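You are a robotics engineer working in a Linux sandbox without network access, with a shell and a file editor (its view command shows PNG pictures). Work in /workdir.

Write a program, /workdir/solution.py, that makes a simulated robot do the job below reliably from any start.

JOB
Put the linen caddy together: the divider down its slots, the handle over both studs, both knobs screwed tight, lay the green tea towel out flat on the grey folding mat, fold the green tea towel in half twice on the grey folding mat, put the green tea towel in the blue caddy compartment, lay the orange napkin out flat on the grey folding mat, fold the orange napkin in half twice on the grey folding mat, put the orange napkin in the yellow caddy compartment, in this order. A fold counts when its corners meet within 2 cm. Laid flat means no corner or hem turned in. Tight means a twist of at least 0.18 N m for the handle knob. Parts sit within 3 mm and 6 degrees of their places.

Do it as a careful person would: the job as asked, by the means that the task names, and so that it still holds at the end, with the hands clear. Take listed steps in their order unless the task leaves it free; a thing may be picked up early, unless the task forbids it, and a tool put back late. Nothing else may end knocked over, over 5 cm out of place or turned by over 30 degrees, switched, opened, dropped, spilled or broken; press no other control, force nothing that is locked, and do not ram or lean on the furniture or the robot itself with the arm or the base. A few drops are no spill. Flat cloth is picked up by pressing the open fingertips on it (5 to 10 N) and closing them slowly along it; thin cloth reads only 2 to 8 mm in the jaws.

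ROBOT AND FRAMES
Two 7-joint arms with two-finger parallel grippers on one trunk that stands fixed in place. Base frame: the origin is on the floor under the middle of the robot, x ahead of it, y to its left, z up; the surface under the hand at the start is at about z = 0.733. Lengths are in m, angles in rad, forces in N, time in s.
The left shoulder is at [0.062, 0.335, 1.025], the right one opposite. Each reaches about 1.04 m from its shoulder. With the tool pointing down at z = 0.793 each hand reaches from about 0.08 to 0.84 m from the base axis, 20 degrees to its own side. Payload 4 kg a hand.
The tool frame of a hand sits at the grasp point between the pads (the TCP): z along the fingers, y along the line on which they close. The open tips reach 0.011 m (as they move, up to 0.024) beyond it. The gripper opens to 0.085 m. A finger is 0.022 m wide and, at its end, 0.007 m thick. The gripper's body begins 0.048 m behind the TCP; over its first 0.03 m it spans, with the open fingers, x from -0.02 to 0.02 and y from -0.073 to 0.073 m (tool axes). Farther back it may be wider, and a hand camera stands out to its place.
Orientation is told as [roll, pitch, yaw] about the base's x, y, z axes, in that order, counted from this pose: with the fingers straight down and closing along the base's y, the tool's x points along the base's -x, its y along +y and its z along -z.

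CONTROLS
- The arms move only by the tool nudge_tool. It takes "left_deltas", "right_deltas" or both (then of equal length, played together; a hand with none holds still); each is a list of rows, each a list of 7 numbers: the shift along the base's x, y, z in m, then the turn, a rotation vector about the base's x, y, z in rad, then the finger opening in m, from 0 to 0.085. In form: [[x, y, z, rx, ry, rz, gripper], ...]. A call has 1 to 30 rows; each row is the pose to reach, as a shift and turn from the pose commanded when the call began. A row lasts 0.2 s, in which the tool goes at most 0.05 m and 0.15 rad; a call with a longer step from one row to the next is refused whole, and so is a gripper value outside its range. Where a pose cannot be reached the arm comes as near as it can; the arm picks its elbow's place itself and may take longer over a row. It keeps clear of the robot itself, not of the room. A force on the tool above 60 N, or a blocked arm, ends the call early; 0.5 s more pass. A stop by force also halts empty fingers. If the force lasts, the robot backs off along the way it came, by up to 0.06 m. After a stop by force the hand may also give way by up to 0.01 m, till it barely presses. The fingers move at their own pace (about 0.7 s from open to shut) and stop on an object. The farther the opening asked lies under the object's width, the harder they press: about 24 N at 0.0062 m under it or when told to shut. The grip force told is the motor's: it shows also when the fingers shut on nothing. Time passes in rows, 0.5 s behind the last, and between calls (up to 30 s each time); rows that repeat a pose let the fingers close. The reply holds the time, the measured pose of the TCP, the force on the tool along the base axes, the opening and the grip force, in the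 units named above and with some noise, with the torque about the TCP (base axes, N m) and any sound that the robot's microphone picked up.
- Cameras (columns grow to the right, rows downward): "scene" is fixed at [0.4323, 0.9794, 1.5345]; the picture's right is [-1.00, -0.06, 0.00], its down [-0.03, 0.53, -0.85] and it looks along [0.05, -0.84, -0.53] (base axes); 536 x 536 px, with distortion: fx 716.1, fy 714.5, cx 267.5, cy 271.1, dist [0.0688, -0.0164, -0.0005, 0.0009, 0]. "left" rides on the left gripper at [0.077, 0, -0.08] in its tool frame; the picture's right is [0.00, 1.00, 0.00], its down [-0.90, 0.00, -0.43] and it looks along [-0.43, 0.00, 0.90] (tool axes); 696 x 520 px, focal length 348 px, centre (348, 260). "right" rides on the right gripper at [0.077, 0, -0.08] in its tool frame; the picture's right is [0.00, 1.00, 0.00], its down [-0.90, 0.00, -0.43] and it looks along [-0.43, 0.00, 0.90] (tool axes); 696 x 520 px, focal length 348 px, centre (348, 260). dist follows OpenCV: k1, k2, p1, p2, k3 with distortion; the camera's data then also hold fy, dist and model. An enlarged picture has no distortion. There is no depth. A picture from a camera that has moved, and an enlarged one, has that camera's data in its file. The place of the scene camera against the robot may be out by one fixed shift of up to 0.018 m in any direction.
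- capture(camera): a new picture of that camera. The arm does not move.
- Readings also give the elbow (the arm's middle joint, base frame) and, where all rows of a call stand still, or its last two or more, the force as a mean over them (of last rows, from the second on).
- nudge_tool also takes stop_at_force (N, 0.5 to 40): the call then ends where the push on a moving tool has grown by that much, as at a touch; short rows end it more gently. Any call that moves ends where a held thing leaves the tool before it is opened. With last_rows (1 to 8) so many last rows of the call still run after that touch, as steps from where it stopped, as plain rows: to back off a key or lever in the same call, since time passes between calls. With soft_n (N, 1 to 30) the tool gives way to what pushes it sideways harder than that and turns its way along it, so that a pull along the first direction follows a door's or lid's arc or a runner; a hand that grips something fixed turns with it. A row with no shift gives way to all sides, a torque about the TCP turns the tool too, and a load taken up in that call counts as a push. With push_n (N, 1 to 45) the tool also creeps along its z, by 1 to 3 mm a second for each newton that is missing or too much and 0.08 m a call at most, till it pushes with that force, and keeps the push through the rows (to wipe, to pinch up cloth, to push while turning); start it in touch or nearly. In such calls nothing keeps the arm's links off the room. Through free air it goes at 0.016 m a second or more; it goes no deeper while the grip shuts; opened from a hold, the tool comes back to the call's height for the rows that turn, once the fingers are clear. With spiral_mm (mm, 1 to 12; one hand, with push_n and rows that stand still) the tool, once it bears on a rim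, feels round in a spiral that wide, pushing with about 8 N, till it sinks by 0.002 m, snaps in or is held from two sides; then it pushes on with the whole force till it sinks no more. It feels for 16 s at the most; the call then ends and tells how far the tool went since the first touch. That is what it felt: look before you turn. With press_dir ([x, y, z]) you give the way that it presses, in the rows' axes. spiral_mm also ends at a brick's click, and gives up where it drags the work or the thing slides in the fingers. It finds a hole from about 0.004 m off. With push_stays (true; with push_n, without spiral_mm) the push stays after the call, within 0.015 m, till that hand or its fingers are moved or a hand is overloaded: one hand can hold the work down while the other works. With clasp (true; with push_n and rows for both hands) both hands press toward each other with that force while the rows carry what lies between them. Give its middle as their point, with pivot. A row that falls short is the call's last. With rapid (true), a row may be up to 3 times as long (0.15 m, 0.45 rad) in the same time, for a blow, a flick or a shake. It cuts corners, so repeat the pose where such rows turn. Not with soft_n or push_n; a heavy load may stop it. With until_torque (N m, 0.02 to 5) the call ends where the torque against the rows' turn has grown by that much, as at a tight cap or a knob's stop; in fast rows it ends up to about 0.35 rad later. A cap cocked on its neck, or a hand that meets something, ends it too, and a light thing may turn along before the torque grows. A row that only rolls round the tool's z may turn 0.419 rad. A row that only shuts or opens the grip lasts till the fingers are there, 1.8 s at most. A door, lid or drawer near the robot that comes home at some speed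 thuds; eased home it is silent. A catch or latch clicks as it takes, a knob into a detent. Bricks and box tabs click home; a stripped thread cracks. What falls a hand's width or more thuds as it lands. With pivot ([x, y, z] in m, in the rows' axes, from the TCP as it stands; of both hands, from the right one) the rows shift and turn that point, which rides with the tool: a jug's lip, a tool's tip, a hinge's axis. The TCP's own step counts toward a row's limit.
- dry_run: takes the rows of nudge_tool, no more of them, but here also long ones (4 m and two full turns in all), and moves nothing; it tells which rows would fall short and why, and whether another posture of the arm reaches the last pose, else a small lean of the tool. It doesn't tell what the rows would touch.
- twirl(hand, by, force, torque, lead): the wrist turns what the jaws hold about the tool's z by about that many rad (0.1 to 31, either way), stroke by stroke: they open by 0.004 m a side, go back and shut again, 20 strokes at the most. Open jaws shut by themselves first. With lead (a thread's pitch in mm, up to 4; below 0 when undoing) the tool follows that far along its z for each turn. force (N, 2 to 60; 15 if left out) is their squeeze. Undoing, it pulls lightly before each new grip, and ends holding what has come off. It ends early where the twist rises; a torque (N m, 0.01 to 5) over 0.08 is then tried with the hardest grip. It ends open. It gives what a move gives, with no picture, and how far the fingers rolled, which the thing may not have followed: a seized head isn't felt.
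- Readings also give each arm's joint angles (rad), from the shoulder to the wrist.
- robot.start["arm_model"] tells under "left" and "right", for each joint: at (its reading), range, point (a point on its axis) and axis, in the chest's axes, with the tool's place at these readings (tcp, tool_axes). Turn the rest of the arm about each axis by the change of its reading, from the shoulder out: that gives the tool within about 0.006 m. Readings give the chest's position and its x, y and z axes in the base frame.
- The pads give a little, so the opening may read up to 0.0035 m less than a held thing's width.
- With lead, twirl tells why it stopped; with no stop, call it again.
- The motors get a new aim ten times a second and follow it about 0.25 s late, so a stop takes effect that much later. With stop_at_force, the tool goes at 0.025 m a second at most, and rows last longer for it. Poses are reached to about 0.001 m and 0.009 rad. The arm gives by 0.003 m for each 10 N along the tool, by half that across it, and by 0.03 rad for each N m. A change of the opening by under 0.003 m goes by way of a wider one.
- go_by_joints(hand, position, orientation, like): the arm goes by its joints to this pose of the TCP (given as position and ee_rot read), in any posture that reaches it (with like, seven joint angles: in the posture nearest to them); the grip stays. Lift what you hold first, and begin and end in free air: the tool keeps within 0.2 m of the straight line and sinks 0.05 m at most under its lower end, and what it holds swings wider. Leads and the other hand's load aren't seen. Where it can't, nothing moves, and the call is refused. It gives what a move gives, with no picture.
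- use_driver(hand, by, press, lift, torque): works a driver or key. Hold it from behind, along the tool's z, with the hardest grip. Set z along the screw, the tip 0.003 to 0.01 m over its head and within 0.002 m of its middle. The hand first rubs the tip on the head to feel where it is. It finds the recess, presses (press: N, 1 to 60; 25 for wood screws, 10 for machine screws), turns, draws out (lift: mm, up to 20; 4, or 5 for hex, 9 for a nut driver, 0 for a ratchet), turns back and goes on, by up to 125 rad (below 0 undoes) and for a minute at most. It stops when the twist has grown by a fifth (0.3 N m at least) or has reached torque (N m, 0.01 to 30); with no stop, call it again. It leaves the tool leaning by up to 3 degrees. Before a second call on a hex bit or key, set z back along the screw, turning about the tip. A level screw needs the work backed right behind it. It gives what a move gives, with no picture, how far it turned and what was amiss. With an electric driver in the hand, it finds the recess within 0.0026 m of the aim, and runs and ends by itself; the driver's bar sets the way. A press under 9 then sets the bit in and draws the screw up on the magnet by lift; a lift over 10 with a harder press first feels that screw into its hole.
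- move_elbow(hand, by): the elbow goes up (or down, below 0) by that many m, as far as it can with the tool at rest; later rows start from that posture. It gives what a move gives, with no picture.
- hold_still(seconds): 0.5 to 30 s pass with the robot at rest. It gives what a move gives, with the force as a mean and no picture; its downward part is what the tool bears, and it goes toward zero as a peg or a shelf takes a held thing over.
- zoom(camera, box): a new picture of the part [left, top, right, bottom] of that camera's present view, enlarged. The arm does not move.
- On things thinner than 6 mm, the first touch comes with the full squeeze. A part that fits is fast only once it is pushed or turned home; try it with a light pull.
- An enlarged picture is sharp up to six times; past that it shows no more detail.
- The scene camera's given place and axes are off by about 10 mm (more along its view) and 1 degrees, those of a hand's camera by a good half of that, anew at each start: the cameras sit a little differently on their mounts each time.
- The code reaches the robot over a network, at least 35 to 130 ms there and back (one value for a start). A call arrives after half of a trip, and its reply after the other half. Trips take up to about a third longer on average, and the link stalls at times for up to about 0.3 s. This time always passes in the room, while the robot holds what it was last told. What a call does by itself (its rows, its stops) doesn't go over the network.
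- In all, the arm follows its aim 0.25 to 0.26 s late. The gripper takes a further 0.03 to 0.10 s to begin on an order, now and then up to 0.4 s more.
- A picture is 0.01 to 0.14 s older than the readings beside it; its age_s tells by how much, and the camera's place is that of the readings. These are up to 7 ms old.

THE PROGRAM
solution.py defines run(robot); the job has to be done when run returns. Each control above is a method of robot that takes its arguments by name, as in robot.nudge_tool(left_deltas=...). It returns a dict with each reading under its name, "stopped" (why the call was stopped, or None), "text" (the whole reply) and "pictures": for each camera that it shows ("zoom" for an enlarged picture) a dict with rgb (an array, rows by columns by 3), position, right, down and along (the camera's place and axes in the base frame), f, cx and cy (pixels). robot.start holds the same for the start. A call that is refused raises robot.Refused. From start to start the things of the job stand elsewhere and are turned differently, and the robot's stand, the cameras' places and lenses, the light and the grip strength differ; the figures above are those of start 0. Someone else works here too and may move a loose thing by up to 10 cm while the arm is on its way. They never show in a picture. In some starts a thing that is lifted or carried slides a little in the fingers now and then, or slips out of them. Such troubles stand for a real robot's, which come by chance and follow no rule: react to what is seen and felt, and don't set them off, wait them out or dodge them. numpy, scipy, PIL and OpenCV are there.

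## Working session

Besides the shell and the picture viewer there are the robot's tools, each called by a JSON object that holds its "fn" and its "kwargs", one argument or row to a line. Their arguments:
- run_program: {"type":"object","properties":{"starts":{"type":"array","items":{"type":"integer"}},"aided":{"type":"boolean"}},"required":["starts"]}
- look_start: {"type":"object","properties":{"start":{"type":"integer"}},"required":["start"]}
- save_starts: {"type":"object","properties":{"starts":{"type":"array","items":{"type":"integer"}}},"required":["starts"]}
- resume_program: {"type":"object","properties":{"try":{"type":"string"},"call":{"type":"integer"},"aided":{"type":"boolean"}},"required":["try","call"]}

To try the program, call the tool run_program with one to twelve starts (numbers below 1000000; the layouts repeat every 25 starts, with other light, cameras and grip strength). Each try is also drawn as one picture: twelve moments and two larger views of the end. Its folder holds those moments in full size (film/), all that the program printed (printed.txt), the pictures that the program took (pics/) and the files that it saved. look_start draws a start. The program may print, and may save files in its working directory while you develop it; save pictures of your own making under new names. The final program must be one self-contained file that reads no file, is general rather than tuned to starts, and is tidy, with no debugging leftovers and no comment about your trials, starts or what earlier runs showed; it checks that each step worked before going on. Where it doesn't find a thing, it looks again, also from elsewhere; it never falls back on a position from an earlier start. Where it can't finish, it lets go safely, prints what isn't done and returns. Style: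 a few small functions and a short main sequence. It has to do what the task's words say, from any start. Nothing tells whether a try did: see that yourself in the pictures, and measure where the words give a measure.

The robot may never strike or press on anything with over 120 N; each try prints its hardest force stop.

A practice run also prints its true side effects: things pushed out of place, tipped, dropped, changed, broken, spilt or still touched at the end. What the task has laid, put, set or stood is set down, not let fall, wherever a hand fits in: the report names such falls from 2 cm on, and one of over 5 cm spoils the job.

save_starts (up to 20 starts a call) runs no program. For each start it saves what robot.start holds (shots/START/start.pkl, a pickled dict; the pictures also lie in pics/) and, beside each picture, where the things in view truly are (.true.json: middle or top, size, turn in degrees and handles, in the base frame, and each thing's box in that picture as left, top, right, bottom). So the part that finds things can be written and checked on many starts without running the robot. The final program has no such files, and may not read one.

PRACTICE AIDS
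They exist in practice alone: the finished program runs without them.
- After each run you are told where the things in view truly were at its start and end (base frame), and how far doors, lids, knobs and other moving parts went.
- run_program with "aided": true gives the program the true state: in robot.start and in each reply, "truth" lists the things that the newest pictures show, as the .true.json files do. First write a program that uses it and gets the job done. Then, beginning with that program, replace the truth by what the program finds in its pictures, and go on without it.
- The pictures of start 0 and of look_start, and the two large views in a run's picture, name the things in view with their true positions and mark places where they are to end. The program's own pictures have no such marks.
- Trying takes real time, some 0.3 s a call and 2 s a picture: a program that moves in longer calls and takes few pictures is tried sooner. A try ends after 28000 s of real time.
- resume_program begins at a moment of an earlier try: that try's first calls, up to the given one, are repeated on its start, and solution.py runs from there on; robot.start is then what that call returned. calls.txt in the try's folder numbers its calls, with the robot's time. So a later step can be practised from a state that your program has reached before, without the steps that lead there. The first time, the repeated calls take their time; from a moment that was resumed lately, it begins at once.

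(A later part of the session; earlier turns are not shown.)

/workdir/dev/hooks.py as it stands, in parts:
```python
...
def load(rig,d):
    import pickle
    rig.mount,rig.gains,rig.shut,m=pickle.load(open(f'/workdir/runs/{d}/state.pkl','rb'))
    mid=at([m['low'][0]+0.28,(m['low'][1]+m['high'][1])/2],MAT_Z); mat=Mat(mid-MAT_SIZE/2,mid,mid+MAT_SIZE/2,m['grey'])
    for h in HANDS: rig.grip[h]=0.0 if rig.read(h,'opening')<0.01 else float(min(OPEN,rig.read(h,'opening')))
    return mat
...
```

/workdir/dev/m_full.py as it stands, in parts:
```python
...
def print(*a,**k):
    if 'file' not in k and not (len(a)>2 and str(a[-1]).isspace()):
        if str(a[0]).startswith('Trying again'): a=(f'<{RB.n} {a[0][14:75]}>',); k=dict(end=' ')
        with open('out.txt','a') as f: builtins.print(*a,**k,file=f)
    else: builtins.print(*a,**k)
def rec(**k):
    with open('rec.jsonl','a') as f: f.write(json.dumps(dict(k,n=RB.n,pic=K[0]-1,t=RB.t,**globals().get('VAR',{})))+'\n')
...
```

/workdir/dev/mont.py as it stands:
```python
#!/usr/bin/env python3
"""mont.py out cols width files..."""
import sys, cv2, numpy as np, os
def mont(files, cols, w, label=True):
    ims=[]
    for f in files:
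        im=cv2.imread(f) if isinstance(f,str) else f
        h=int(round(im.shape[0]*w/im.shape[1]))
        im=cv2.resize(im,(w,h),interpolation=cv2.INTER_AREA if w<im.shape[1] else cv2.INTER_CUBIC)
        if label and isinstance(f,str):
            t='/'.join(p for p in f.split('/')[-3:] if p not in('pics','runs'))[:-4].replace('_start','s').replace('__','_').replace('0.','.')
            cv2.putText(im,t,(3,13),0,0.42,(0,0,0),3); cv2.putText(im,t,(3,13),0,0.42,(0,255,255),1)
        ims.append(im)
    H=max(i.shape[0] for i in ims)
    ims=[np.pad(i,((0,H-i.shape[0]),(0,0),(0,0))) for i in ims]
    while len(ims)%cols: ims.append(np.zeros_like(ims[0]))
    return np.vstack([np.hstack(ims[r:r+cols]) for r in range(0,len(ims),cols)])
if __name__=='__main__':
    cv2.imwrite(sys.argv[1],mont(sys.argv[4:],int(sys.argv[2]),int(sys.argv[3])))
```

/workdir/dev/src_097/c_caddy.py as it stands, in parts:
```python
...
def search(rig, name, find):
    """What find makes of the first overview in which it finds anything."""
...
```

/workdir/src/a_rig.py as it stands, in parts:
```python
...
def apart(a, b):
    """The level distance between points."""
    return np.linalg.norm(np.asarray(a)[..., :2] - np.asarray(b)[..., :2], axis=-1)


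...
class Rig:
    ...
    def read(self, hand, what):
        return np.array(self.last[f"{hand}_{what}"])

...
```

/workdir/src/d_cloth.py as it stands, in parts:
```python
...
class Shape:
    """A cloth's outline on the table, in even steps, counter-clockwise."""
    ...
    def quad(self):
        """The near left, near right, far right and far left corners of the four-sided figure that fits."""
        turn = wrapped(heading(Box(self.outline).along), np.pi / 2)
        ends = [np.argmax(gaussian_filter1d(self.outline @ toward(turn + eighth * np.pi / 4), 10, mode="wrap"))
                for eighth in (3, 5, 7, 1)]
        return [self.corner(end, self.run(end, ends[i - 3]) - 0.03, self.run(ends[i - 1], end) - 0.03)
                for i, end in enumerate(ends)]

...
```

```bash
cd /workdir; cat > dev/out.sh <<'E'
#!/bin/bash
# out.sh RUN [starts...]
r=$1; shift
for d in $( [ $# -gt 0 ] && for s in "$@"; do echo runs/${r}_start$s; done || ls -d runs/${r}_start* | sort -V); do echo "== ${d##*start}"; 
sed -E 's/a move was cut short \(stopped in row [0-9]+ \((.)[a-z]+ hand\): (the )?/\1 /g; s/held thi[a-z ;]*/LOST/g; s/the pinch took no cloth\./MISS/g; s/ [lr][0-9]\.[0-9]//g; s/ t[0-9]+//g; s/, /,/g; s/@[0-9]+ o/:/g; s/ \|/|/g; s/Dr-?[0-9.]+/D/g; s/'"'"'//g; s/the robot refused a move/REFUSED/g; s/the (green tea towel|orange napkin) //g; s/(retry|put_away|checked|move|go),?//g' $d/out.txt; echo; grep -v '^ *$' $d/printed.txt | grep -v '^[0-9]* s' | cut -c1-200; done
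E
chmod +x dev/out.sh; dev/out.sh 098 | cut -c1-1100
```

```text
== 100
ASM 149 616.8

green|0:29 D|1:39|2:73|3:99 FLAT GING [OOR 213 l 2: joint 4 at its end (1 is at the shoulder); short by 0.009 m and 0.0 rad]|4:52_m4,9 WAYS|5:51_m3,9 OVER c1.4 <239 not all layers are in the fingers.> [OOR 241 l 2: joint 4 at its end (1 is at the shoulder); short by 0.016 m and 0.0 rad] [OOR 242 l int 4,7 at its end (1 is at the shoulder); short by 0.011 m and 0.017 rad]|6:52_m6,15 [OOR 259 l  joint 4 at its end (1 is at the shoulder); short by 0.001 m and 0.052 rad] c81.0 <260 REFUSED (row 1 steps farther than a row can;> [OOR 262 l 1: joint 4 at its end (1 is at the shoulder); short by 0.029 m and 0.0 rad] [OOR 263 l oint 4,6 at its end (1 is at the shoulder); short by 0.03 m and 0.035 rad]|7:50_m6,22 [OOR 280 l  joint 4 at its end (1 is at the shoulder); short by 0.002 m and 0.087 rad] c80.8 <281 REFUSED (row 1 steps farther than a row can;> [OOR 283 l 1: joint 4 at its end (1 is at the shoulder); short by 0.028 m and 0.0 rad] [OOR 284 l int 4,6 at its end (1 is at the shoulder); short by 0.022 m and 0.017 rad]|8:51_m7,23 <287 is not neatly folded.> 
green|9:51_m7,23|10:51_m25,10|11:51_m18,27 D|12:35 <355 the cloth does not come taut between the hands.>|13:53|14:76|15:95 S|16:98|17:96 S|18:96 S|19:97|20:97 SS|21:98 S|22:98|23:98 FLAT GING|24:50 WAYS|25:47 OVER c1.4 <550 not all layers are in the fingers.> [OOR 552 l 1: joint 4 at its end (1 is at the shoulder); short by 0.018 m and 0.0 rad] [OOR 553 l int 4,7 at its end (1 is at the shoulder); short by 0.039 m and 0.052 rad]|26:47 c0.0 <575 not all layers are in the fingers.> [OOR 577 l 1: joint 4 at its end (1 is at the shoulder); short by 0.008 m and 0.0 rad] [OOR 578 l oint 4,7 at its end (1 is at the shoulder); short by 0.02 m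 and 0.017 rad]|27:46 c1.6 <596 not all layers are in the fingers.> [OOR 598 l 1: joint 4 at its end (1 is at the shoulder); short by 0.008 m and 0.0 rad]|28:47 <602 is not neatly folded.> 
green|29:47|30:95|31:94 S|32:96 S|33:96|34:97 S|35:98 S|36:98|37:97 S|38:97 S|39:98|40:98 SS|41:98 S|42:98|43:97 S|44:97 S|45:97 TIME

== 101
ASM 150 607.6

green|0:28 D|1:44|2:92 <196 r hel>|3:98 <213 MISS>|4:97 S|5:97 S|6:97 <250 MISS>|7:98 <272 the cloth does not come taut between the hands.>|8:52|9:99 FLAT GING [OOR 314 r 2: joint 4 at its end (1 is at the shoulder); short by 0.009 m and 0.0 rad]|10:51_m10,5 WAYS|11:51_m8,4 OVER <335 l arm > <337 l force> <339 l force> <341 l force> 
green <342 l arm w> 
green <343 l force> 
green|12:50_m14,54 <356 MISS>|13:50_m11,46 <370 MISS>|14:49_m11,45 D|15:25 D|16:37|17:99 FLAT GING [OOR 431 r 2: joint 4 at its end (1 is at the shoulder); short by 0.008 m and 0.0 rad]|18:50_m3,21 WAYS|19:50_m3,20 OVER <452 l forc>|20:33_m26,44 ^^^^^^^^^^^^^
  File "solution.py",line 65,in 
    return step(*args)
  File "solution.py",line 1149,in 
    shape = (rig,mat,cloth,shape,step,size)
  File "solution.py",line 1331,in 
    try: new=_(rig,mat,cloth,shape,step,size); ok=True
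             ~~~~~~~~^^^^^^^^^^^^^^^^^^^^^^^^^^^^^^^
  File "solution.py",line 1141,in 
    raise Failed(f"the {cloth.name} is not neatly folded")
<run_path>.Failed: is not neatly folded


== 103
ASM 159 636.6

green|0:28 D|1:45 r-0.2 <182 MISS>|2:45 r-0.2 <196 MISS>|3:45 D|4:40|5:77|6:82|7:83 [OOR 273 r  joint 4 at its end (1 is at the shoulder); short by 0.021 m and 0.035 rad] r-0.2 <276 MISS>|8:83 D|9:38 D|10:35 [CADDY 318 [14,-2,-7] [lay_flat,lay_flat,lay_by_hem,]]|11:73|12:73 [OOR 348 r  joint 4 at its end (1 is at the shoulder); short by 0.021 m and 0.052 rad] r-0.2 <351 MISS>|13:73 D|14:30 D|15:37|16:69|17:89 [OOR 421 r  joint 4 at its end (1 is at the shoulder); short by 0.031 m and 0.052 rad]|18:97 FLAT GING [OOR 450 l  2: joint 4 at its end (1 is at the shoulder); short by 0.01 m and 0.0 rad]|19:49 WAYS|20:50 OVER c2.3|21:26_m90 BACK|23:26_m90 STOW c3.4 <511 not all layers are in the fingers.>|24:26_m90 c3.5 <534 not all layers are in the fingers.>|25:26_m89 c3.1 <558 not all layers are in the fingers.>|26:26_m89 <562 is not neatly folded.> 
green|27:26_m89 D|28:21_m80 D|29:48|30:84|31:99 S|32:99|33:100 S|34:100 FLAT GING|35:51_m12,17 WAYS|36:51_m12,17 OVER c2.4|37:27_m34 BACK|39:27_m33 STOW c3.3 <732 not all layers are in the fingers.>|40:27_m35 c3.3 <756 not all layers are in the fingers.>|41:27_m35 c2.8 <779 not all layers are in the fingers.>|42:27_m35 <783 is not neatly folded.> 
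green|43:27_m35 D|44:33 D|45:35 D|46:42 TIME

== 106
[CADDY 123 [3,3,0] [assemble,fit_knob,seat_part]] ASM 157 634.9

green|0:28 D <165 MISS>|1:27 D|2:38|3:53 [OOR 208 l 4 (row 4: the arm would meet the other arm; short by 0.037 m and 0.017 rad]|4:68|5:99 FLAT GING|6:51_m10,9 WAYS|7:51_m10,11 OVER <273 l arm >|8:31 <283 is not neatly folded.> 
green|9:31|10:66|11:99 S|12:99 FLAT GING [OOR 344 r 2: joint 4 at its end (1 is at the shoulder); short by 0.016 m and 0.0 rad]|13:52_m13,3 WAYS|14:51_m13,3 OVER <365 l arm >|15:37_m44,58 <375 is not neatly folded.> 
green|16:37_m44,58|17:83|18:97 S|19:97 S|20:97|21:99 S|22:99 FLAT GING [OOR 474 r 2: joint 4 at its end (1 is at the shoulder); short by 0.012 m and 0.0 rad]|23:51_m6,26 WAYS|24:51_m7,26 OVER <495 l arm > <497 l held >|25:31_m22,45 <507 is not neatly folded.> 
green|26:31_m22,45|27:48_m20,10 <535 MISS>|28:48_m16,7 <548 MISS>|29:47_m10,11 D <557 MISS>|30:49_m13,12|31:50_m40,14|32:51_m53,11 D <601 MISS>|33:51_m52,5 <615 l held >|34:46|35:97 S|36:98 FLAT GING [OOR 667 r 2: joint 4 at its end (1 is at the shoulder); short by 0.015 m and 0.0 rad]|37:51_m5,5 WAYS|38:51_m4,4 OVER <688 l arm >|39:35 ^^^^^^^^^^^^^
  File "solution.py",line 65,in 
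    return step(*args)
  File "solution.py",line 1149,in 
    shape = (rig,mat,cloth,shape,step,size)
  File "solution.py",line 1331,in 
    try: new=_(rig,mat,cloth,shape,step,size); ok=True
             ~~~~~~~~^^^^^^^^^^^^^^^^^^^^^^^^^^^^^^^
  File "solution.py",line 1141,in 
    raise Failed(f"the {cloth.name} is not neatly folded")
<run_path>.Failed: is not neatly folded


== 107
<125 the knob is not in the fingers.> [CADDY 176 [-3,-1,0] [fit_knob,seat_part,spiral_down,lower]] [CADDY 177 [1,3,0] [assemble,fit_knob,seat_part]] [CADDY 180 [1,0,-3] [assemble,fit_knob,seat_part]] ASM 183 636.4

green|0:25 D|1:35|2:53 <230 r arm>|3:42 D|4:38 D|5:43 l-0.1 <265 MISS>|6:43 <280 r hel>|7:36 D|8:45|9:87|10:97|11:98 S|12:97 S|13:98|14:99 S|15:99 FLAT GING [OOR 421 l  joint 4,6 at its end (1 is at the shoulder); short by 0.01 m and 0.0 rad]|16:50_m12,11 WAYS|17:51_m12,11 OVER c2.0|18:32 <454 is not neatly folded.> 
green|19:32 [OOR 466 l w 2 (row 2: the arm would meet the other arm; short by 0.012 m and 0.0 rad]|20:55|21:63 [OOR 501 r  joint 4 at its end (1 is at the shoulder); short by 0.022 m and 0.035 rad]|22:97 S|23:99 S|24:99 l10.2|25:99 SS|26:99 FLAT GING [OOR 581 l  joint 4,6 at its end (1 is at the shoulder); short by 0.01 m and 0.0 rad]|27:51_m28,8 WAYS|28:51_m28,7 OVER c2.5|29:27_m37 BACK|31:27_m37 STOW c3.6 <642 not all layers are in the fingers.>|32:27_m38 [OOR 663 l 2: joint 4 at its end (1 is at the shoulder); short by 0.009 m and 0.0 rad] c4.2 IN _m44 
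orange|34:26 D|35:27 D|36:43|37:32 D|38:33 D|39:36 l-0.1 <739 MISS>|40:36|41:51|42:95 S|43:96 S|44:98 FLAT GING|45:49_m11,2 WAYS|46:50_m13,2 OVER c2.0|47:24_m28 BACK|49:23_m26 STOW [OOR 875 l 2: joint 4 at its end (1 is at the shoulder); short by 0.017 m and 0.0 rad] c2.9 <877 not all layers are in the fingers.> TIME

== 109
<83 the handle is not in the fingers.> [CADDY 143 [-3,1,0] [_run_code,<module>,run,assemble]] ASM 172 653.0

green|0:27 D|1:44|2:52 <214 r held>|3:52 D|4:46|5:49 [CADDY 255 [10,-7,-7] [lay_by_hem,pinch_both,pinch,touch_down]] [CADDY 257 [2,-1,-3] [lay_by_hem,pinch_both,pinch,gather]]|6:98|7:100 S|8:100|9:99|10:99 S|11:99 S|12:99|13:96 S|14:99 S|15:99|16:98 SS|17:99 FLAT GING|18:52_m8,5 WAYS|19:51_m9,6 OVER c2.4|20:28_m42 BACK|22:28_m42 STOW c3.7 <495 not all layers are in the fingers.>|23:28_m44 c4.6 IN _m43 
orange|25:33 D|26:32_m47,54|27:42|28:97 S|29:98 FLAT GING|30:50_m5,3 WAYS|31:50_m5,2 OVER c1.7 <619 not all layers are in the fingers.>|32:51_m3,14 c1.9|33:29_m51 BACK|35:28_m50 STOW [OOR 665 l  joint 4 at its end (1 is at the shoulder); short by 0.021 m and 0.035 rad] c3.8 <676 not all layers are in the fingers.>|36:28_m49 [OOR 688 l  joint 4 at its end (1 is at the shoulder); short by 0.019 m and 0.035 rad] c2.6 <699 not all layers are in the fingers.>|37:29_m49 [OOR 711 l  joint 4 at its end (1 is at the shoulder); short by 0.022 m and 0.035 rad] [OOR 712 l  joint 4 at its end (1 is at the shoulder); short by 0.008 m and 0.017 rad] c2.5 <722 not all layers are in the fingers.>|38:28_m49 <728 is not neatly folded.> 
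orange|39:28_m49 D|40:23_m61 D|41:23 D|42:44 r-0.1 <769 MISS>|43:44 l-0.1 <782 MISS>|44:43 D|45:35|46:64|47:58|48:61 D|49:27 D TIME

== 111
<84 the handle is not in the fingers.> [CADDY 175 [1,-3,0] [assemble,fit_knob,seat_part]] [CADDY 180 [1,2,-3] [_run_code,<module>,run,assemble]] [CADDY 181 [-1,0,3] [_run_code,<module>,run,assemble]] ASM 181 669.0

green [OOR 184 r  joint 6 at its end (1 is at the shoulder); short by 0.027 m and 0.017 rad]|0:26 D|1:44 D|2:39|3:76 [CADDY 237 [8,-2,-7] [lay_flat,lay_flat,lay_by_hem,]]|4:97 S|5:98 S<251 the cloth lies where the hands cannot get at it.> [OOR 253 r 2: joint 6 at its end (1 is at the shoulder); short by 0.026 m and 0.0 rad]|6:98|7:98 S|8:98 S|9:98|10:98 S|11:99 S|12:99|13:98 S|14:98 S|15:98|16:99 S|17:99 S|18:99|19:99 S|20:100 S|21:100 <434 MISS>|22:95 SS|23:99 SS<465 does not come to lie flat.> 
green|24:99 SS|25:99 SS|26:99|27:98 SS|28:98 S|29:98|30:98 S|31:99 S|32:99|33:97 S|34:98 S|35:98 <613 l held>|36:47 D|37:44|38:69 [OOR 660 l w 5 (row 5: the arm would meet the other arm; short by 0.011 m and 0.0 rad]|39:98 S|40:98 FLAT GING|41:50_m19,2 WAYS|42:51_m19,2 OVER c1.2 <717 not all layers are in the fingers.>|43:51_m21,27 c2.0|44:25_m84 BACK|46:25_m82 STOW c3.8 <776 not all layers are in the fingers.>|47:25_m81 c3.5 <801 not all layers are in the fingers.>|48:25_m80 c3.4 <826 not all layers are in the fingers.>|49:26_m78 <830 is not neatly folded.> 
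green|50:26_m78 D|51:34_m55,21 D|52:35|53:74|54:87|55:98 S|56:98|57:98 SS|58:99 S|59:99 TIME

== 113
[CADDY 181 [1,-6,3] [assemble,fit_knob,seat_part]] [CADDY 186 [-1,-2,3] [_run_code,<module>,run,assemble]] ASM 187 657.4

green|0:26 D|1:38|2:81 <230 l held>|3:54|4:64 D|5:41|6:89|7:97 S|8:97 S|9:97 <335 MISS>|10:95 S|11:92|12:98 S|13:98 S|14:98|15:97 S|16:98 S|17:98 r-0.2 <430 MISS>|18:98 S|19:98 S|20:98 <460 r hel>|21:49|22:97|23:98 FLAT GING [OOR 523 r joint 4,6 at its end (1 is at the shoulder); short by 0.021 m and 0.0 rad]|24:52_m2,9 WAYS|25:51_m1,9 OVER c3.3|26:26_m22 BACK|28:27_m22 STOW c10.0 IN _m26 
orange|30:26 D|31:40 r10.9|32:66 <631 MISS>|33:65 <649 the cloth does not come taut between the hands.>|34:50 D|35:45|36:80 <694 MISS>|37:80 [OOR 709 l w 2 (row 2: the arm would meet the other arm; short by 0.024 m and 0.0 rad] <710 l held>|38:54 D|39:40 D|40:37|41:49|42:87|43:94 S|44:95 FLAT GING|45:50_m7,2 WAYS|46:50_m7,3 OVER c1.9|47:28 <851 is not neatly folded.> 
orange|48:28 D|49:20 D TIME

== 115
[CADDY 189 [-1,4,-3] [assemble,fit_knob,seat_part]] ASM 195 685.2

green|0:27 D|1:31 D|2:36 [CADDY 233 [8,-1,-3] [lay_flat,lay_flat,lay_by_hem,]]|3:46|4:58|5:73 r-0.1 <279 MISS>|6:73|7:73 D|8:34|9:54 <345 r for>|10:42 D|11:58 [CADDY 379 [6,-1,-3] [lay_flat,lay_flat,lay_by_hem,]]|12:65 <394 r held>|13:58 D|14:31 D|15:32 <429 MISS>|16:31|17:68 <461 the arm does not get to the cloth.>|18:69 D|19:51|20:95 SS|21:95 SS|22:97|23:97 S<548 does not come to lie flat.> 
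green [OOR 551 r  joint 6 at its end (1 is at the shoulder); short by 0.025 m and 0.017 rad]|24:97 S|25:98 S|26:98|27:98 FLAT GING [OOR 601 l  2: joint 4 at its end (1 is at the shoulder); short by 0.01 m and 0.0 rad]|28:51_m5,40 WAYS|29:51_m6,40 OVER c2.6|30:27_m48 BACK|32:27_m48 STOW c3.3 <663 not all layers are in the fingers.>|33:27_m47 c3.5 <686 not all layers are in the fingers.>|34:26_m47 c3.8 <709 not all layers are in the fingers.>|35:27_m47 <713 is not neatly folded.> 
green|36:27_m47 D|37:18_m86 D|38:22 D|39:34 D <750 r hel> [OOR 752 r 1: joint 6 at its end (1 is at the shoulder); short by 0.004 m and 0.0 rad]|40:22 D|41:30 D <771 r held>|42:32|43:68|44:72 TIME

== 118
ASM 147 606.5

green|0:29 D|1:39_m44,60 D <165 MISS>|2:39_m48,59 D|3:41 l-0.1 <184 MISS>|4:40|5:72|6:97 S|7:97 FLAT GING|8:50 WAYS|9:50 OVER c2.6|10:25 BACK|12:25 STOW c4.8 IN  
orange|14:37 D|15:37 D|16:42 r-0.3 <344 MISS>|17:42|18:56|19:98 FLAT GING [OOR 398 l 2: joint 4 at its end (1 is at the shoulder); short by 0.013 m and 0.0 rad]|20:51 WAYS|21:51 OVER c-0.1 <423 not all layers are in the fingers.>|22:49 c-0.1 <444 not all layers are in the fingers.>|23:48 c-0.1 <465 not all layers are in the fingers.>|24:45 <471 is not neatly folded.> 
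orange|25:45 D|26:43|27:39 <512 l held>|28:48|29:97 FLAT GING [OOR 554 l 2: joint 4 at its end (1 is at the shoulder); short by 0.017 m and 0.0 rad]|30:51 WAYS|31:50 OVER c0.3 <579 not all layers are in the fingers.>|32:50 c1.5 <600 not all layers are in the fingers.>|33:49 c-0.1 <621 not all layers are in the fingers.>|34:50 <627 is not neatly folded.> 
orange|35:50 <635 l arm > [OOR 637 l w 2 (row 2: the arm would meet the other arm; short by 0.029 m and 0.0 rad] [OOR 638 l w 1 (row 1: the arm would meet the other arm; short by 0.043 m and 0.0 rad]|36:49 D|37:33_m49,20|38:56 <674 MISS>|39:56|40:54 D|41:46|42:97 FLAT GING|43:50 WAYS|44:50 OVER c1.6 <767 not all layers are in the fingers.>|45:49 c-0.1 <788 not all layers are in the fingers.> [OOR 791 l int 4,7 at its end (1 is at the shoulder); short by 0.043 m and 0.052 rad]|46:48 c-0.1 <809 not all layers are in the fingers.>|47:46 <815 is not neatly folded.> 
orange|48:46 D|49:32_m60,15 TIME

== 120
[CADDY 129 [1,-3,0] [fit_bar,seat_part,feel_down,lower]] [CADDY 131 [-1,3,0] [seat_part,feel_down,settle,]] [CADDY 135 [0,-3,0] [seat_part,feel_down,settle,]] [CADDY 144 [0,3,0] [seat_part,feel_down,settle,]] [CADDY 152 [1,-3,0] [seat_part,feel_down,settle,]] [CADDY 155 [0,5,0] [seat_part,feel_down,settle,]] [CADDY 159 [-1,-4,0] [fit_bar,seat_part,feel_down,]] [CADDY 168 [0,4,0] [seat_part,feel_down,settle,]] <176 the handle did not  into its place.> <199 r held> [CADDY 261 [3,-1,0] [fit_bar,seat_part,feel_down,lower]] [CADDY 264 [-3,3,0] [fit_bar,seat_part,feel_down,lower]] [CADDY 269 [1,-5,0] [seat_part,feel_down,settle,]] [CADDY 273 [0,4,0] [fit_bar,seat_part,feel_down,]] [CADDY 275 [1,3,0] [fit_bar,seat_part,feel_down,lower]] [CADDY 276 [-1,-3,0] [fit_bar,seat_part,feel_down,]] [CADDY 277 [0,-3,0] [seat_part,feel_down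,settle,]] [CADDY 284 [1,4,3] [fit_bar,seat_part,feel_down,]] [CADDY 285 [0,0,-3] [seat_part,feel_down,settle,]] [CADDY 288 [-3,1,0] [fit_bar,seat_part,feel_down,lower]] [CADDY 291 [3,0,0] [fit_bar,seat_part,feel_down,lower]] <294 the handle did not  into its place.>

green|0:29 D|1:49|2:84|3:98|4:98 S|5:99 FLAT GING [OOR 480 l 2: joint 4 at its end (1 is at the shoulder); short by 0.012 m and 0.0 rad]|6:51_m12,15 WAYS|7:51_m10,15 OVER c2.2 <512 REFUSED (it found no way there; nothing > 
green|8:28_m41 D|9:24_m19,59 D|10:31|11:56|12:59|13:58 D <595 MISS>|14:57 [CADDY 612 [3,-1,0] [lay_flat,lay_flat,lay_by_hem,]]|15:57|16:63|17:64|18:54 D|19:43 <686 MISS>|20:42|21:35 D|22:47 [CADDY 734 [26,4,-7] [lay_flat,lay_flat,lay_by_hem,]]|23:58|24:96 S|25:97|26:97 S|27:98 FLAT GING [OOR 807 l  2: joint 4 at its end (1 is at the shoulder); short by 0.01 m and 0.0 rad]|28:50_m28,8 WAYS|29:51_m28,28 OVER c2.0|30:25_m94 BACK|32:25_m97 STOW c4.0 <869 not all layers are in the fingers.>|33:25_m84 c3.6 <892 not all layers are in the fingers.>|34:25_m83 c3.5 <915 not all layers are in the fingers.>|35:25_m81 <919 is not neatly folded.> 
green|36:25_m81 D|37:19_m31,54 D|38:23_m71 D TIME

== 124
[CADDY 144 [-1,5,-7] [assemble,fit_knob,seat_part]] [CADDY 148 [0,-1,3] [_run_code,<module>,run,assemble]] [CADDY 149 [0,1,-3] [_run_code,<module>,run,assemble]] ASM 150 649.0

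green|0:26 D|1:35|2:69|3:98 FLAT GING|4:54_m36,20 WAYS|5:53_m37,21 OVER r10.8 c2.7|6:27_m40 BACK|8:27_m38 STOW c8.7 IN _m47 
orange|10:35 D|11:42|12:91 <322 MISS>|13:89 <340 l held>|14:76 [OOR 355 r  joint 4 at its end (1 is at the shoulder); short by 0.029 m and 0.052 rad] [OOR 356 r  joint 4 at its end (1 is at the shoulder); short by 0.018 m and 0.017 rad] [OOR 357 r  joint 4 at its end (1 is at the shoulder); short by 0.009 m and 0.017 rad]|15:97 S|16:98 S|17:98 <397 l held>|18:53|19:78 D|20:32 <446 MISS>|21:32 D|22:47 D <465 MISS>|23:46 D|24:36|25:83|26:96 S|27:97 S|28:97|29:97 S|30:97 S|31:97|32:96 SS|33:96 SS<612 does not come to lie flat.> 
orange|34:97 S|35:97 S|36:97 <643 r hel>|37:100 S|38:100 S|39:100|40:97 SS|41:98 S|42:98 <710 MISS>|43:96 SS|44:96 SS|45:96|46:97 S|47:98 S|48:98|49:97 S|50:97 S|51:97 <825 r hel>|52:97 S|53:98 S|54:98|55:97 S|56:97 S|57:97 <887 MISS> <889 does not come to lie flat.> 
orange|58:96 S|59:96 S|60:97|61:95 SS|62:98 SS|63:98|64:97 SS|65:97 SSTIME
```

```bash
cd /workdir && cat > dev/recs.py <<'E'
import sys,glob,json
for f in sorted(glob.glob(f'/workdir/runs/{sys.argv[1]}_start*/rec.jsonl')):
    s=f.split('start')[1].split('/')[0]
    for l in open(f):
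        r=json.loads(l); c=lambda v:' '.join(','.join(map(str,x)) for x in v)
        if r['what']=='flat': print(f"\n{s} {r['cloth'][0]}{r['pic']} z",','.join(str(x[2]+2) for x in r['rel']),*[r[k] for k in sys.argv[2:]],end=' ')
        elif r['what'] in('fold_hanging','fold_over','stow') and r['ok']: print(f"| {r['what'][-2:]}{r['pic']}",c(r['rel']),end=' ')
E
python dev/recs.py 098; dev/mont.py view/a.png 7 200 $(for f in runs/098_*/v*_F*.png; do k=$(basename $f | cut -c2-3); ls $(dirname $f)/v$(printf %02d $((10#$k-1)))_*.png; done) runs/098_*/v*_F*.png
```

```text
100 g3 z 0,1,10,10 | ng4 0,2,-3 -2,7,-5 
100 g23 z 0,0,0,5 | ng24 85,-12,1 59,-2,0 
101 g9 z 11,0,0,12 | ng10 1,3,-9 -1,5,-1 
101 g17 z 0,8,22,0 | ng18 1,3,-1 -14,-11,-11 
103 g18 z 10,0,13,14 | ng19 83,9,-10 88,6,0 | er22 9,-89,-7 1,-7,10 31,-14,-6 
103 g34 z 0,9,17,6 | ng35 2,12,-1 -4,4,-16 | er38 11,-1,-1 12,-19,25 29,-12,-1 
106 g5 z 7,3,10,2 | ng6 -4,6,-7 0,-1,-9 
106 g12 z 4,0,18,4 | ng13 -9,7,-6 -2,-1,-2 
106 g22 z 0,0,14,7 | ng23 -1,-6,1 -17,-20,-2 
106 g36 z 0,0,19,21 | ng37 -1,4,-3 -4,2,-1 
107 g15 z 7,8,9,13 | ng16 0,8,-9 -3,5,-9 
107 g26 z 17,7,9,10 | ng27 -11,22,-13 -2,7,-2 | er30 19,14,-8 23,12,6 36,2,-8 | ow33 -12,21,-5 -11,25,9 -4,44,-5 
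107 o44 z 9,0,0,18 | ng45 -5,-5,-9 -2,-1,-1 | er48 -5,2,-5 13,-20,-3 6,-12,-2 
109 g17 z 4,0,4,20 | ng18 -5,-3,-6 2,-4,-1 | er21 -2,5,-7 34,-15,0 34,-17,-3 | ow24 1,-5,-2 18,31,4 20,33,4 
109 o29 z 0,0,0,4 | ng30 -4,-3,0 0,-3,-1 | er34 -1,3,-1 43,-22,4 41,-20,4 
111 g40 z 17,0,9,0 | ng41 -10,10,-12 -1,2,0 | er45 16,15,-1 30,5,2 15,-69,5 
113 g23 z 0,5,0,0 | ng24 -1,-2,-1 -7,-5,-4 | er27 -1,1,-1 16,-7,3 8,-19,2 | ow29 4,-1,-1 -4,22,2 9,23,7 
113 o44 z 1,0,27,11 | ng45 0,6,-3 -1,-2,-1 
115 g27 z 7,23,2,0 | ng28 -1,-4,-3 -25,-29,-12 | er31 -3,2,-2 25,-10,-8 -12,-41,-5 
118 g7 z 0,0,4,6 | ng8 100,-22,0 88,3,0 | er11 -19,-103,0 -23,10,15 17,-9,3 | ow13 115,-33,0 43,16,8 6,28,4 
118 o19 z 0,0,0,0 | ng20 95,-3,0 92,0,0 
118 o29 z 0,4,9,2 | ng30 61,-10,0 45,17,1 
118 o42 z 9,2,0,14 | ng43 36,9,-12 63,4,0 
120 g5 z 16,11,14,0 | ng6 0,6,-10 -5,0,-14 
120 g27 z 20,7,22,0 | ng28 -9,20,-17 -4,3,-6 | er31 11,3,-12 20,-19,2 -65,-51,0 
124 g3 z 0,0,10,15 | ng4 -32,-17,0 1,-19,-5 | er7 -22,29,-3 3,5,16 -5,9,-1 | ow9 -31,-31,0 -4,3,17 -11,-3,1 
```

View /workdir/view/a.png

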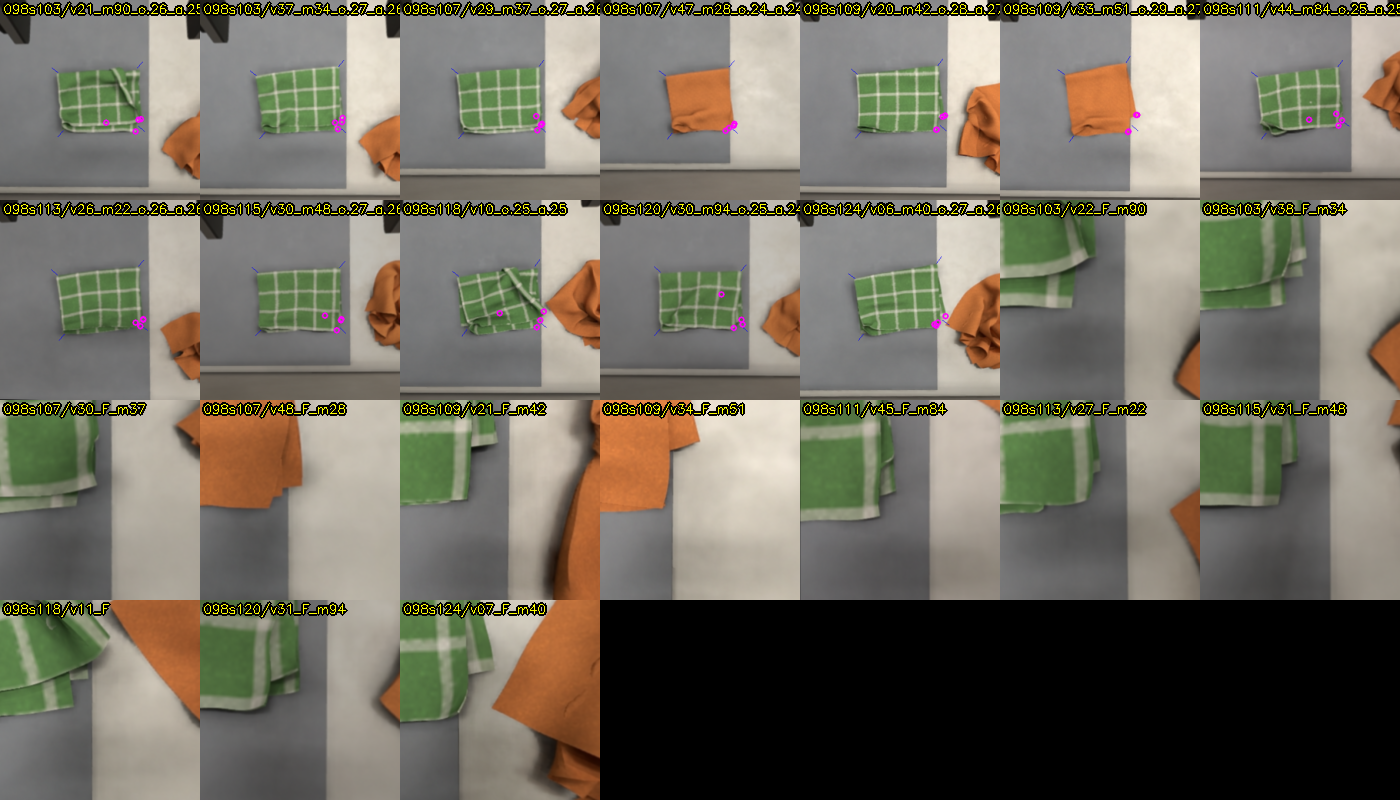

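```bash
cd /workdir && cat > dev/t_seq.py <<'E'
import sys,glob,pickle,re,numpy as np
exec(''.join(open(f).read() for f in sorted(glob.glob('/workdir/src/[a-y]_*.py'))))
d=f'/workdir/runs/{sys.argv[1]}'; txt=open(d+'/out.txt').read()
for k in range(int(sys.argv[2]),int(sys.argv[3])):
    r=pickle.load(open(f'{d}/s{k:02d}.pkl','rb')); t=r['truth']; T=np.array(t['own_corners']); s=Shape(r['outline']); q=s.quad(); P=np.array([c.point for c in q])
    i=[np.argmin(apart(T,p)) for p in P]; act=re.search(rf'\|{k}@\d+ o\d+ ([^|]*)',txt).group(1)[:22]
    print(k,int(t['lies_open']*100),' '.join(f"{'abcd'[j]}{(T[j]-c.point)@c.inward*1000:.0f}/{(T[j][2]-.734)*1000:.0f}/{(c.tip-c.point)@c.inward*1000:.0f}" for j,c in zip(i,q)),act)
E
python dev/t_seq.py 098_start111 4 24; python dev/t_seq.py 098_start124 37 52; sed -n '/^26[2-9] /p;/^27[0-3] /p' runs/098_start106/log.txt | sed -E 's/ M\[[^]]*\]//; s/ r\[[^]]*\]//; s/t=.*nudge_tool//' | cut -c1-150 | tail -9
```

```text
4 97 a-0/0/8 d68/2/35 c-2/10/3 b18/11/12 S
5 98 a1/0/8 d73/0/37 c-3/10/2 b20/13/11 S<251 the cloth lies w
6 98 a1/0/8 d73/0/36 c-3/10/2 b20/13/11 r1.6 l1.6 t39 
7 98 a-2/-3/10 d68/1/33 c4/19/6 b6/12/6 S
8 98 a-1/0/8 d74/0/36 c2/18/4 b7/12/7 S
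9 98 a-1/0/8 d75/0/37 c3/18/4 b7/12/7 l1.6 r1.9 t26 
10 98 d71/0/33 c-0/14/-2 b4/14/6 a6/0/10 S
11 99 d72/0/32 c-0/14/-2 b4/14/7 a6/0/11 S
12 99 d73/0/32 c-0/14/-2 b3/14/6 a7/0/11 r1.6 l2.0 t23 
13 98 a2/11/6 b-3/0/3 c-1/0/7 d78/1/38 S
14 98 a2/11/6 b-3/0/4 c-1/0/6 d77/1/38 S
15 98 a2/11/6 b-3/0/4 c-2/0/6 d76/1/37 r2.2 l1.6 t26 
16 99 d74/0/34 c-3/1/6 b17/10/12 a1/0/7 S
17 99 d76/0/37 c-3/1/5 b17/10/12 a1/0/7 S
18 99 d76/0/36 c-3/1/5 b16/10/12 a1/0/7 r2.0 l2.2 t24 
19 99 a-4/2/8 b17/0/13 c0/3/6 d77/1/38 S
20 100 a-4/1/8 b17/0/13 c0/0/6 d73/1/33 S
21 100 a-5/1/9 b17/0/13 c-1/0/5 d73/1/34 r2.3 l0.0 <434 the pin
22 95 a5/4/12 b29/0/22 c-0/1/7 d75/1/35 SS
23 99 a4/4/12 b19/0/14 c-1/0/6 d73/1/34 SS<465 the green tea t
37 100 a4/0/6 d45/6/27 c-4/1/3 b17/9/13 S
38 100 a4/0/5 d44/5/26 c-4/1/3 b17/9/12 S
39 100 a4/0/5 d44/5/26 c-4/1/3 b17/9/12 r2.1 l1.5 t28 
40 97 b24/0/14 c-3/0/3 d54/1/32 a7/1/9 SS
41 98 b23/0/13 c-3/0/3 d46/6/28 a7/1/9 S
42 98 b23/0/13 c-3/0/3 d31/12/22 a7/1/8 r0.2 <710 the pinch to
43 96 b25/0/14 c1/2/7 d31/12/22 a7/1/9 SS
44 96 b25/0/15 c1/2/6 d30/22/22 a7/1/9 SS
45 96 b25/0/14 c2/2/7 d30/22/21 a7/1/8 r1.5 l1.9 t29 
46 97 a9/9/5 d46/7/28 c2/7/5 b17/8/11 S
47 98 a8/9/5 d56/5/32 c1/4/5 b16/8/10 S
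48 98 a8/9/5 d56/5/32 c1/4/5 b16/8/10 r2.1 l1.5 t27 
49 97 b7/0/5 c3/0/8 d60/0/36 a5/1/7 S
50 97 b7/0/6 c3/0/8 d59/0/36 a5/1/7 S
51 97 b7/0/5 c3/0/8 d59/0/35 a4/1/7 r1.5 l1.5 t31 <825 a m
265  {'left_deltas': 9} | L p[0.3582,-0.0657,0.7995] F[0.5,-0.7,-0.2] o0.0798 g0.0 q7=1.466
266  {'left_deltas': 14,'stop_at_force': 2} | L p[0.3581,-0.0661,0.7764] F[0.0,0.2,0.5] o0.0798 g0.1 q7=1.412 STOP:stopped in row 7 (left hand): the f
267  {'left_deltas': 1} | L p[0.3581,-0.066,0.7793] F[0.6,0.1,-0.2] o0.0798 g0.0 q7=1.419
268  {'right_deltas': 14} | R p[0.3861,-0.1858,0.8152] F[1.1,0.7,0.9] o0.042 g0.0 q7=-1.332
269  {'right_deltas': 3} | R p[0.3873,-0.1855,0.772] F[-0.3,-0.3,-0.1] o0.042 g0.0 q7=-1.213
270  {'right_deltas': 1,'stop_at_force': 3} | R p[0.3881,-0.185,0.7562] F[0.2,0.0,2.2] o0.042 g0.3 q7=-1.168 STOP:stopped in row 1 (right hand): the f
271  {'push_n': 6,'right_deltas': 9} | R p[0.4085,-0.1841,0.7587] F[-1.2,-0.4,6.1] o0.0021 g33.6 q7=-1.187
272  {'right_deltas': 6} | R p[0.4244,-0.1813,0.8183] F[-0.3,-0.1,-0.4] o0.0021 g33.5 q7=-0.838
273  {'left_deltas': 12} | L p[0.3892,-0.112,0.7575] F[-2.9,0.4,6.2] o0.0818 g0.1 q7=1.632 STOP:stopped in row 12 (left hand): the arm was blocked (ha
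```

```bash
cd /workdir && dev/mont.py view/a.png 6 220 runs/098_start118/v0[78]_* runs/098_start118/v19_* runs/098_start118/v20_* runs/098_start103/v1[89]_* runs/098_start100/v2[34]_* runs/098_start124/v0[34]_* runs/098_start109/v29_* runs/098_start109/v30_*; cat dev/lg.sh; grep -o "|\(7\|8\|19\|20\)@[0-9]*" runs/098_start118/out.txt | tr '\n' ' '; grep -o "|\(29\|30\)@[0-9]*" runs/098_start109/out.txt| tr '\n' ' '; echo; f(){ awk -v a=$2 -v b=$3 '$1>=a && $1<=b' runs/$1/log.txt | sed -E 's/ M\[[^]]*\]//g; s/ r\[[^]]*\]//g; s/t=.*nudge_tool [^}]*\}//; s/ g[0-9.]* q7=[-0-9.]*//g' | cut -c1-140; }; f 098_start118 396 400; f 098_start109 590 597; sed -n '/^def fold(/,/^def /p' dev/old_e_fold2.py | tail -16
```

```text
#!/bin/bash
# lg.sh run from to
awk -v a=$2 -v b=$3 '$1>=a && $1<=b' /workdir/runs/$1/log.txt | sed -E "s/ M\[[^]]*\]//g; s/ q7=[-0-9.]*//g; s/nudge_tool //; s/_deltas//g; s/\([0-9.]*s\)//; s/\{'left_mean force[^}]*\}//; s/ t=[0-9.]*//; s/([0-9]\.[0-9]{3})[0-9]/\1/g; s/0\././g; s/'//g; s/  */ /g" | cut -c1-${W:-230}
|7@235 |8@252 |19@384 |20@401 |29@580 |30@597 
396  | L p[0.5667,-0.0549,0.772] F[-0.5,-0.4,0.6] o0.0017 | R p[0.5692,-0.3359,0.7721] F[0.5,1.1,1.3] o0.0023
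397  | L p[0.5668,-0.0556,0.7722] F[-0.4,0.2,0.5] o0.0452 | R p[0.5688,-0.3359,0.772] F[0.2,0.2,0.0] o0.0453 {'left_mean force': [-0.26,0.02
398  | L p[0.584,-0.052,0.8143] F[-0.2,-1.4,-0.9] o0.0447 | R p[0.5943,-0.3344,0.8258] F[0.2,0.6,-0.4] o0.0453 {'left hand out of reach,appr
399  | L p[0.3594,0.4592,1.121] F[0.1,-0.2,0.6] o0.0447
400  | R p[0.5692,-0.2024,1.156] F[0.2,-0.1,0.1] o0.0853
590  | L p[0.2964,-0.1191,0.8953] F[-0.7,0.0,-0.3] o0.0021 | R p[0.2935,-0.3964,0.8964] F[1.0,0.7,-0.2] o0.0017
591  | L p[0.2485,-0.1244,0.8353] F[0.5,0.1,0.0] o0.0021 | R p[0.2495,-0.3999,0.8359] F[0.3,0.5,-0.6] o0.0017
592  | L p[0.5593,-0.1194,0.7737] F[-0.1,-0.3,0.3] o0.0021 | R p[0.5619,-0.3938,0.7717] F[0.5,0.6,0.4] o0.0017
593  | L p[0.5594,-0.1192,0.7739] F[0.6,0.1,0.8] o0.0449 | R p[0.5615,-0.3937,0.772] F[0.3,-0.1,0.2] o0.0446 {'left_mean force': [0.09,-0.13
594  | L p[0.5775,-0.1113,0.8314] F[-0.4,1.1,0.4] o0.0449 | R p[0.5886,-0.3912,0.8257] F[-0.4,0.2,0.2] o0.0449
595  | L p[0.3568,0.4638,1.1199] F[0.1,0.0,-0.1] o0.0449
596  | R p[0.5602,-0.2607,1.1521] F[0.5,-0.3,-0.6] o0.0848
597 t=1663.8 (0.7s) capture {'camera': 'right'}
    rig.park(RIGHT)
    for hand in HANDS:
        touch_down(rig, hand, poses[hand], opening)
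    gather(rig, dict.fromkeys(HANDS, np.zeros(3)), opening, VAR['force'], opening - VAR['take'])
    rig.go({hand: shifted(poses[hand], 0.06 * UP) for hand in HANDS}, speed=0.1)
    rig.go(hands([(shape.middle[0] - edge, drop + 0.01), (0.03, drop + VAR['carry'])]), speed=0.15)
    PEEK(rig, 'hang')  # DEV
    rig.go(hands([(-0.05, drop - 0.042), (-0.02, drop - 0.07)]), speed=0.06)
    PEEK(rig, 'gap')  # DEV
    rig.go(hands([(0.06, 0.05)]), speed=0.12); PEEK(rig, 'comb')  # DEV
    rig.go(hands([(0.06, 0.05), (drop, 0.03), (drop + 0.14, 0.018)]), speed=0.12)
    let_go(rig, HANDS)
    return at([edge + 0.14 + drop / 2, shape.middle[1]], MAT_Z)


def find_floor(rig, cloth):
```

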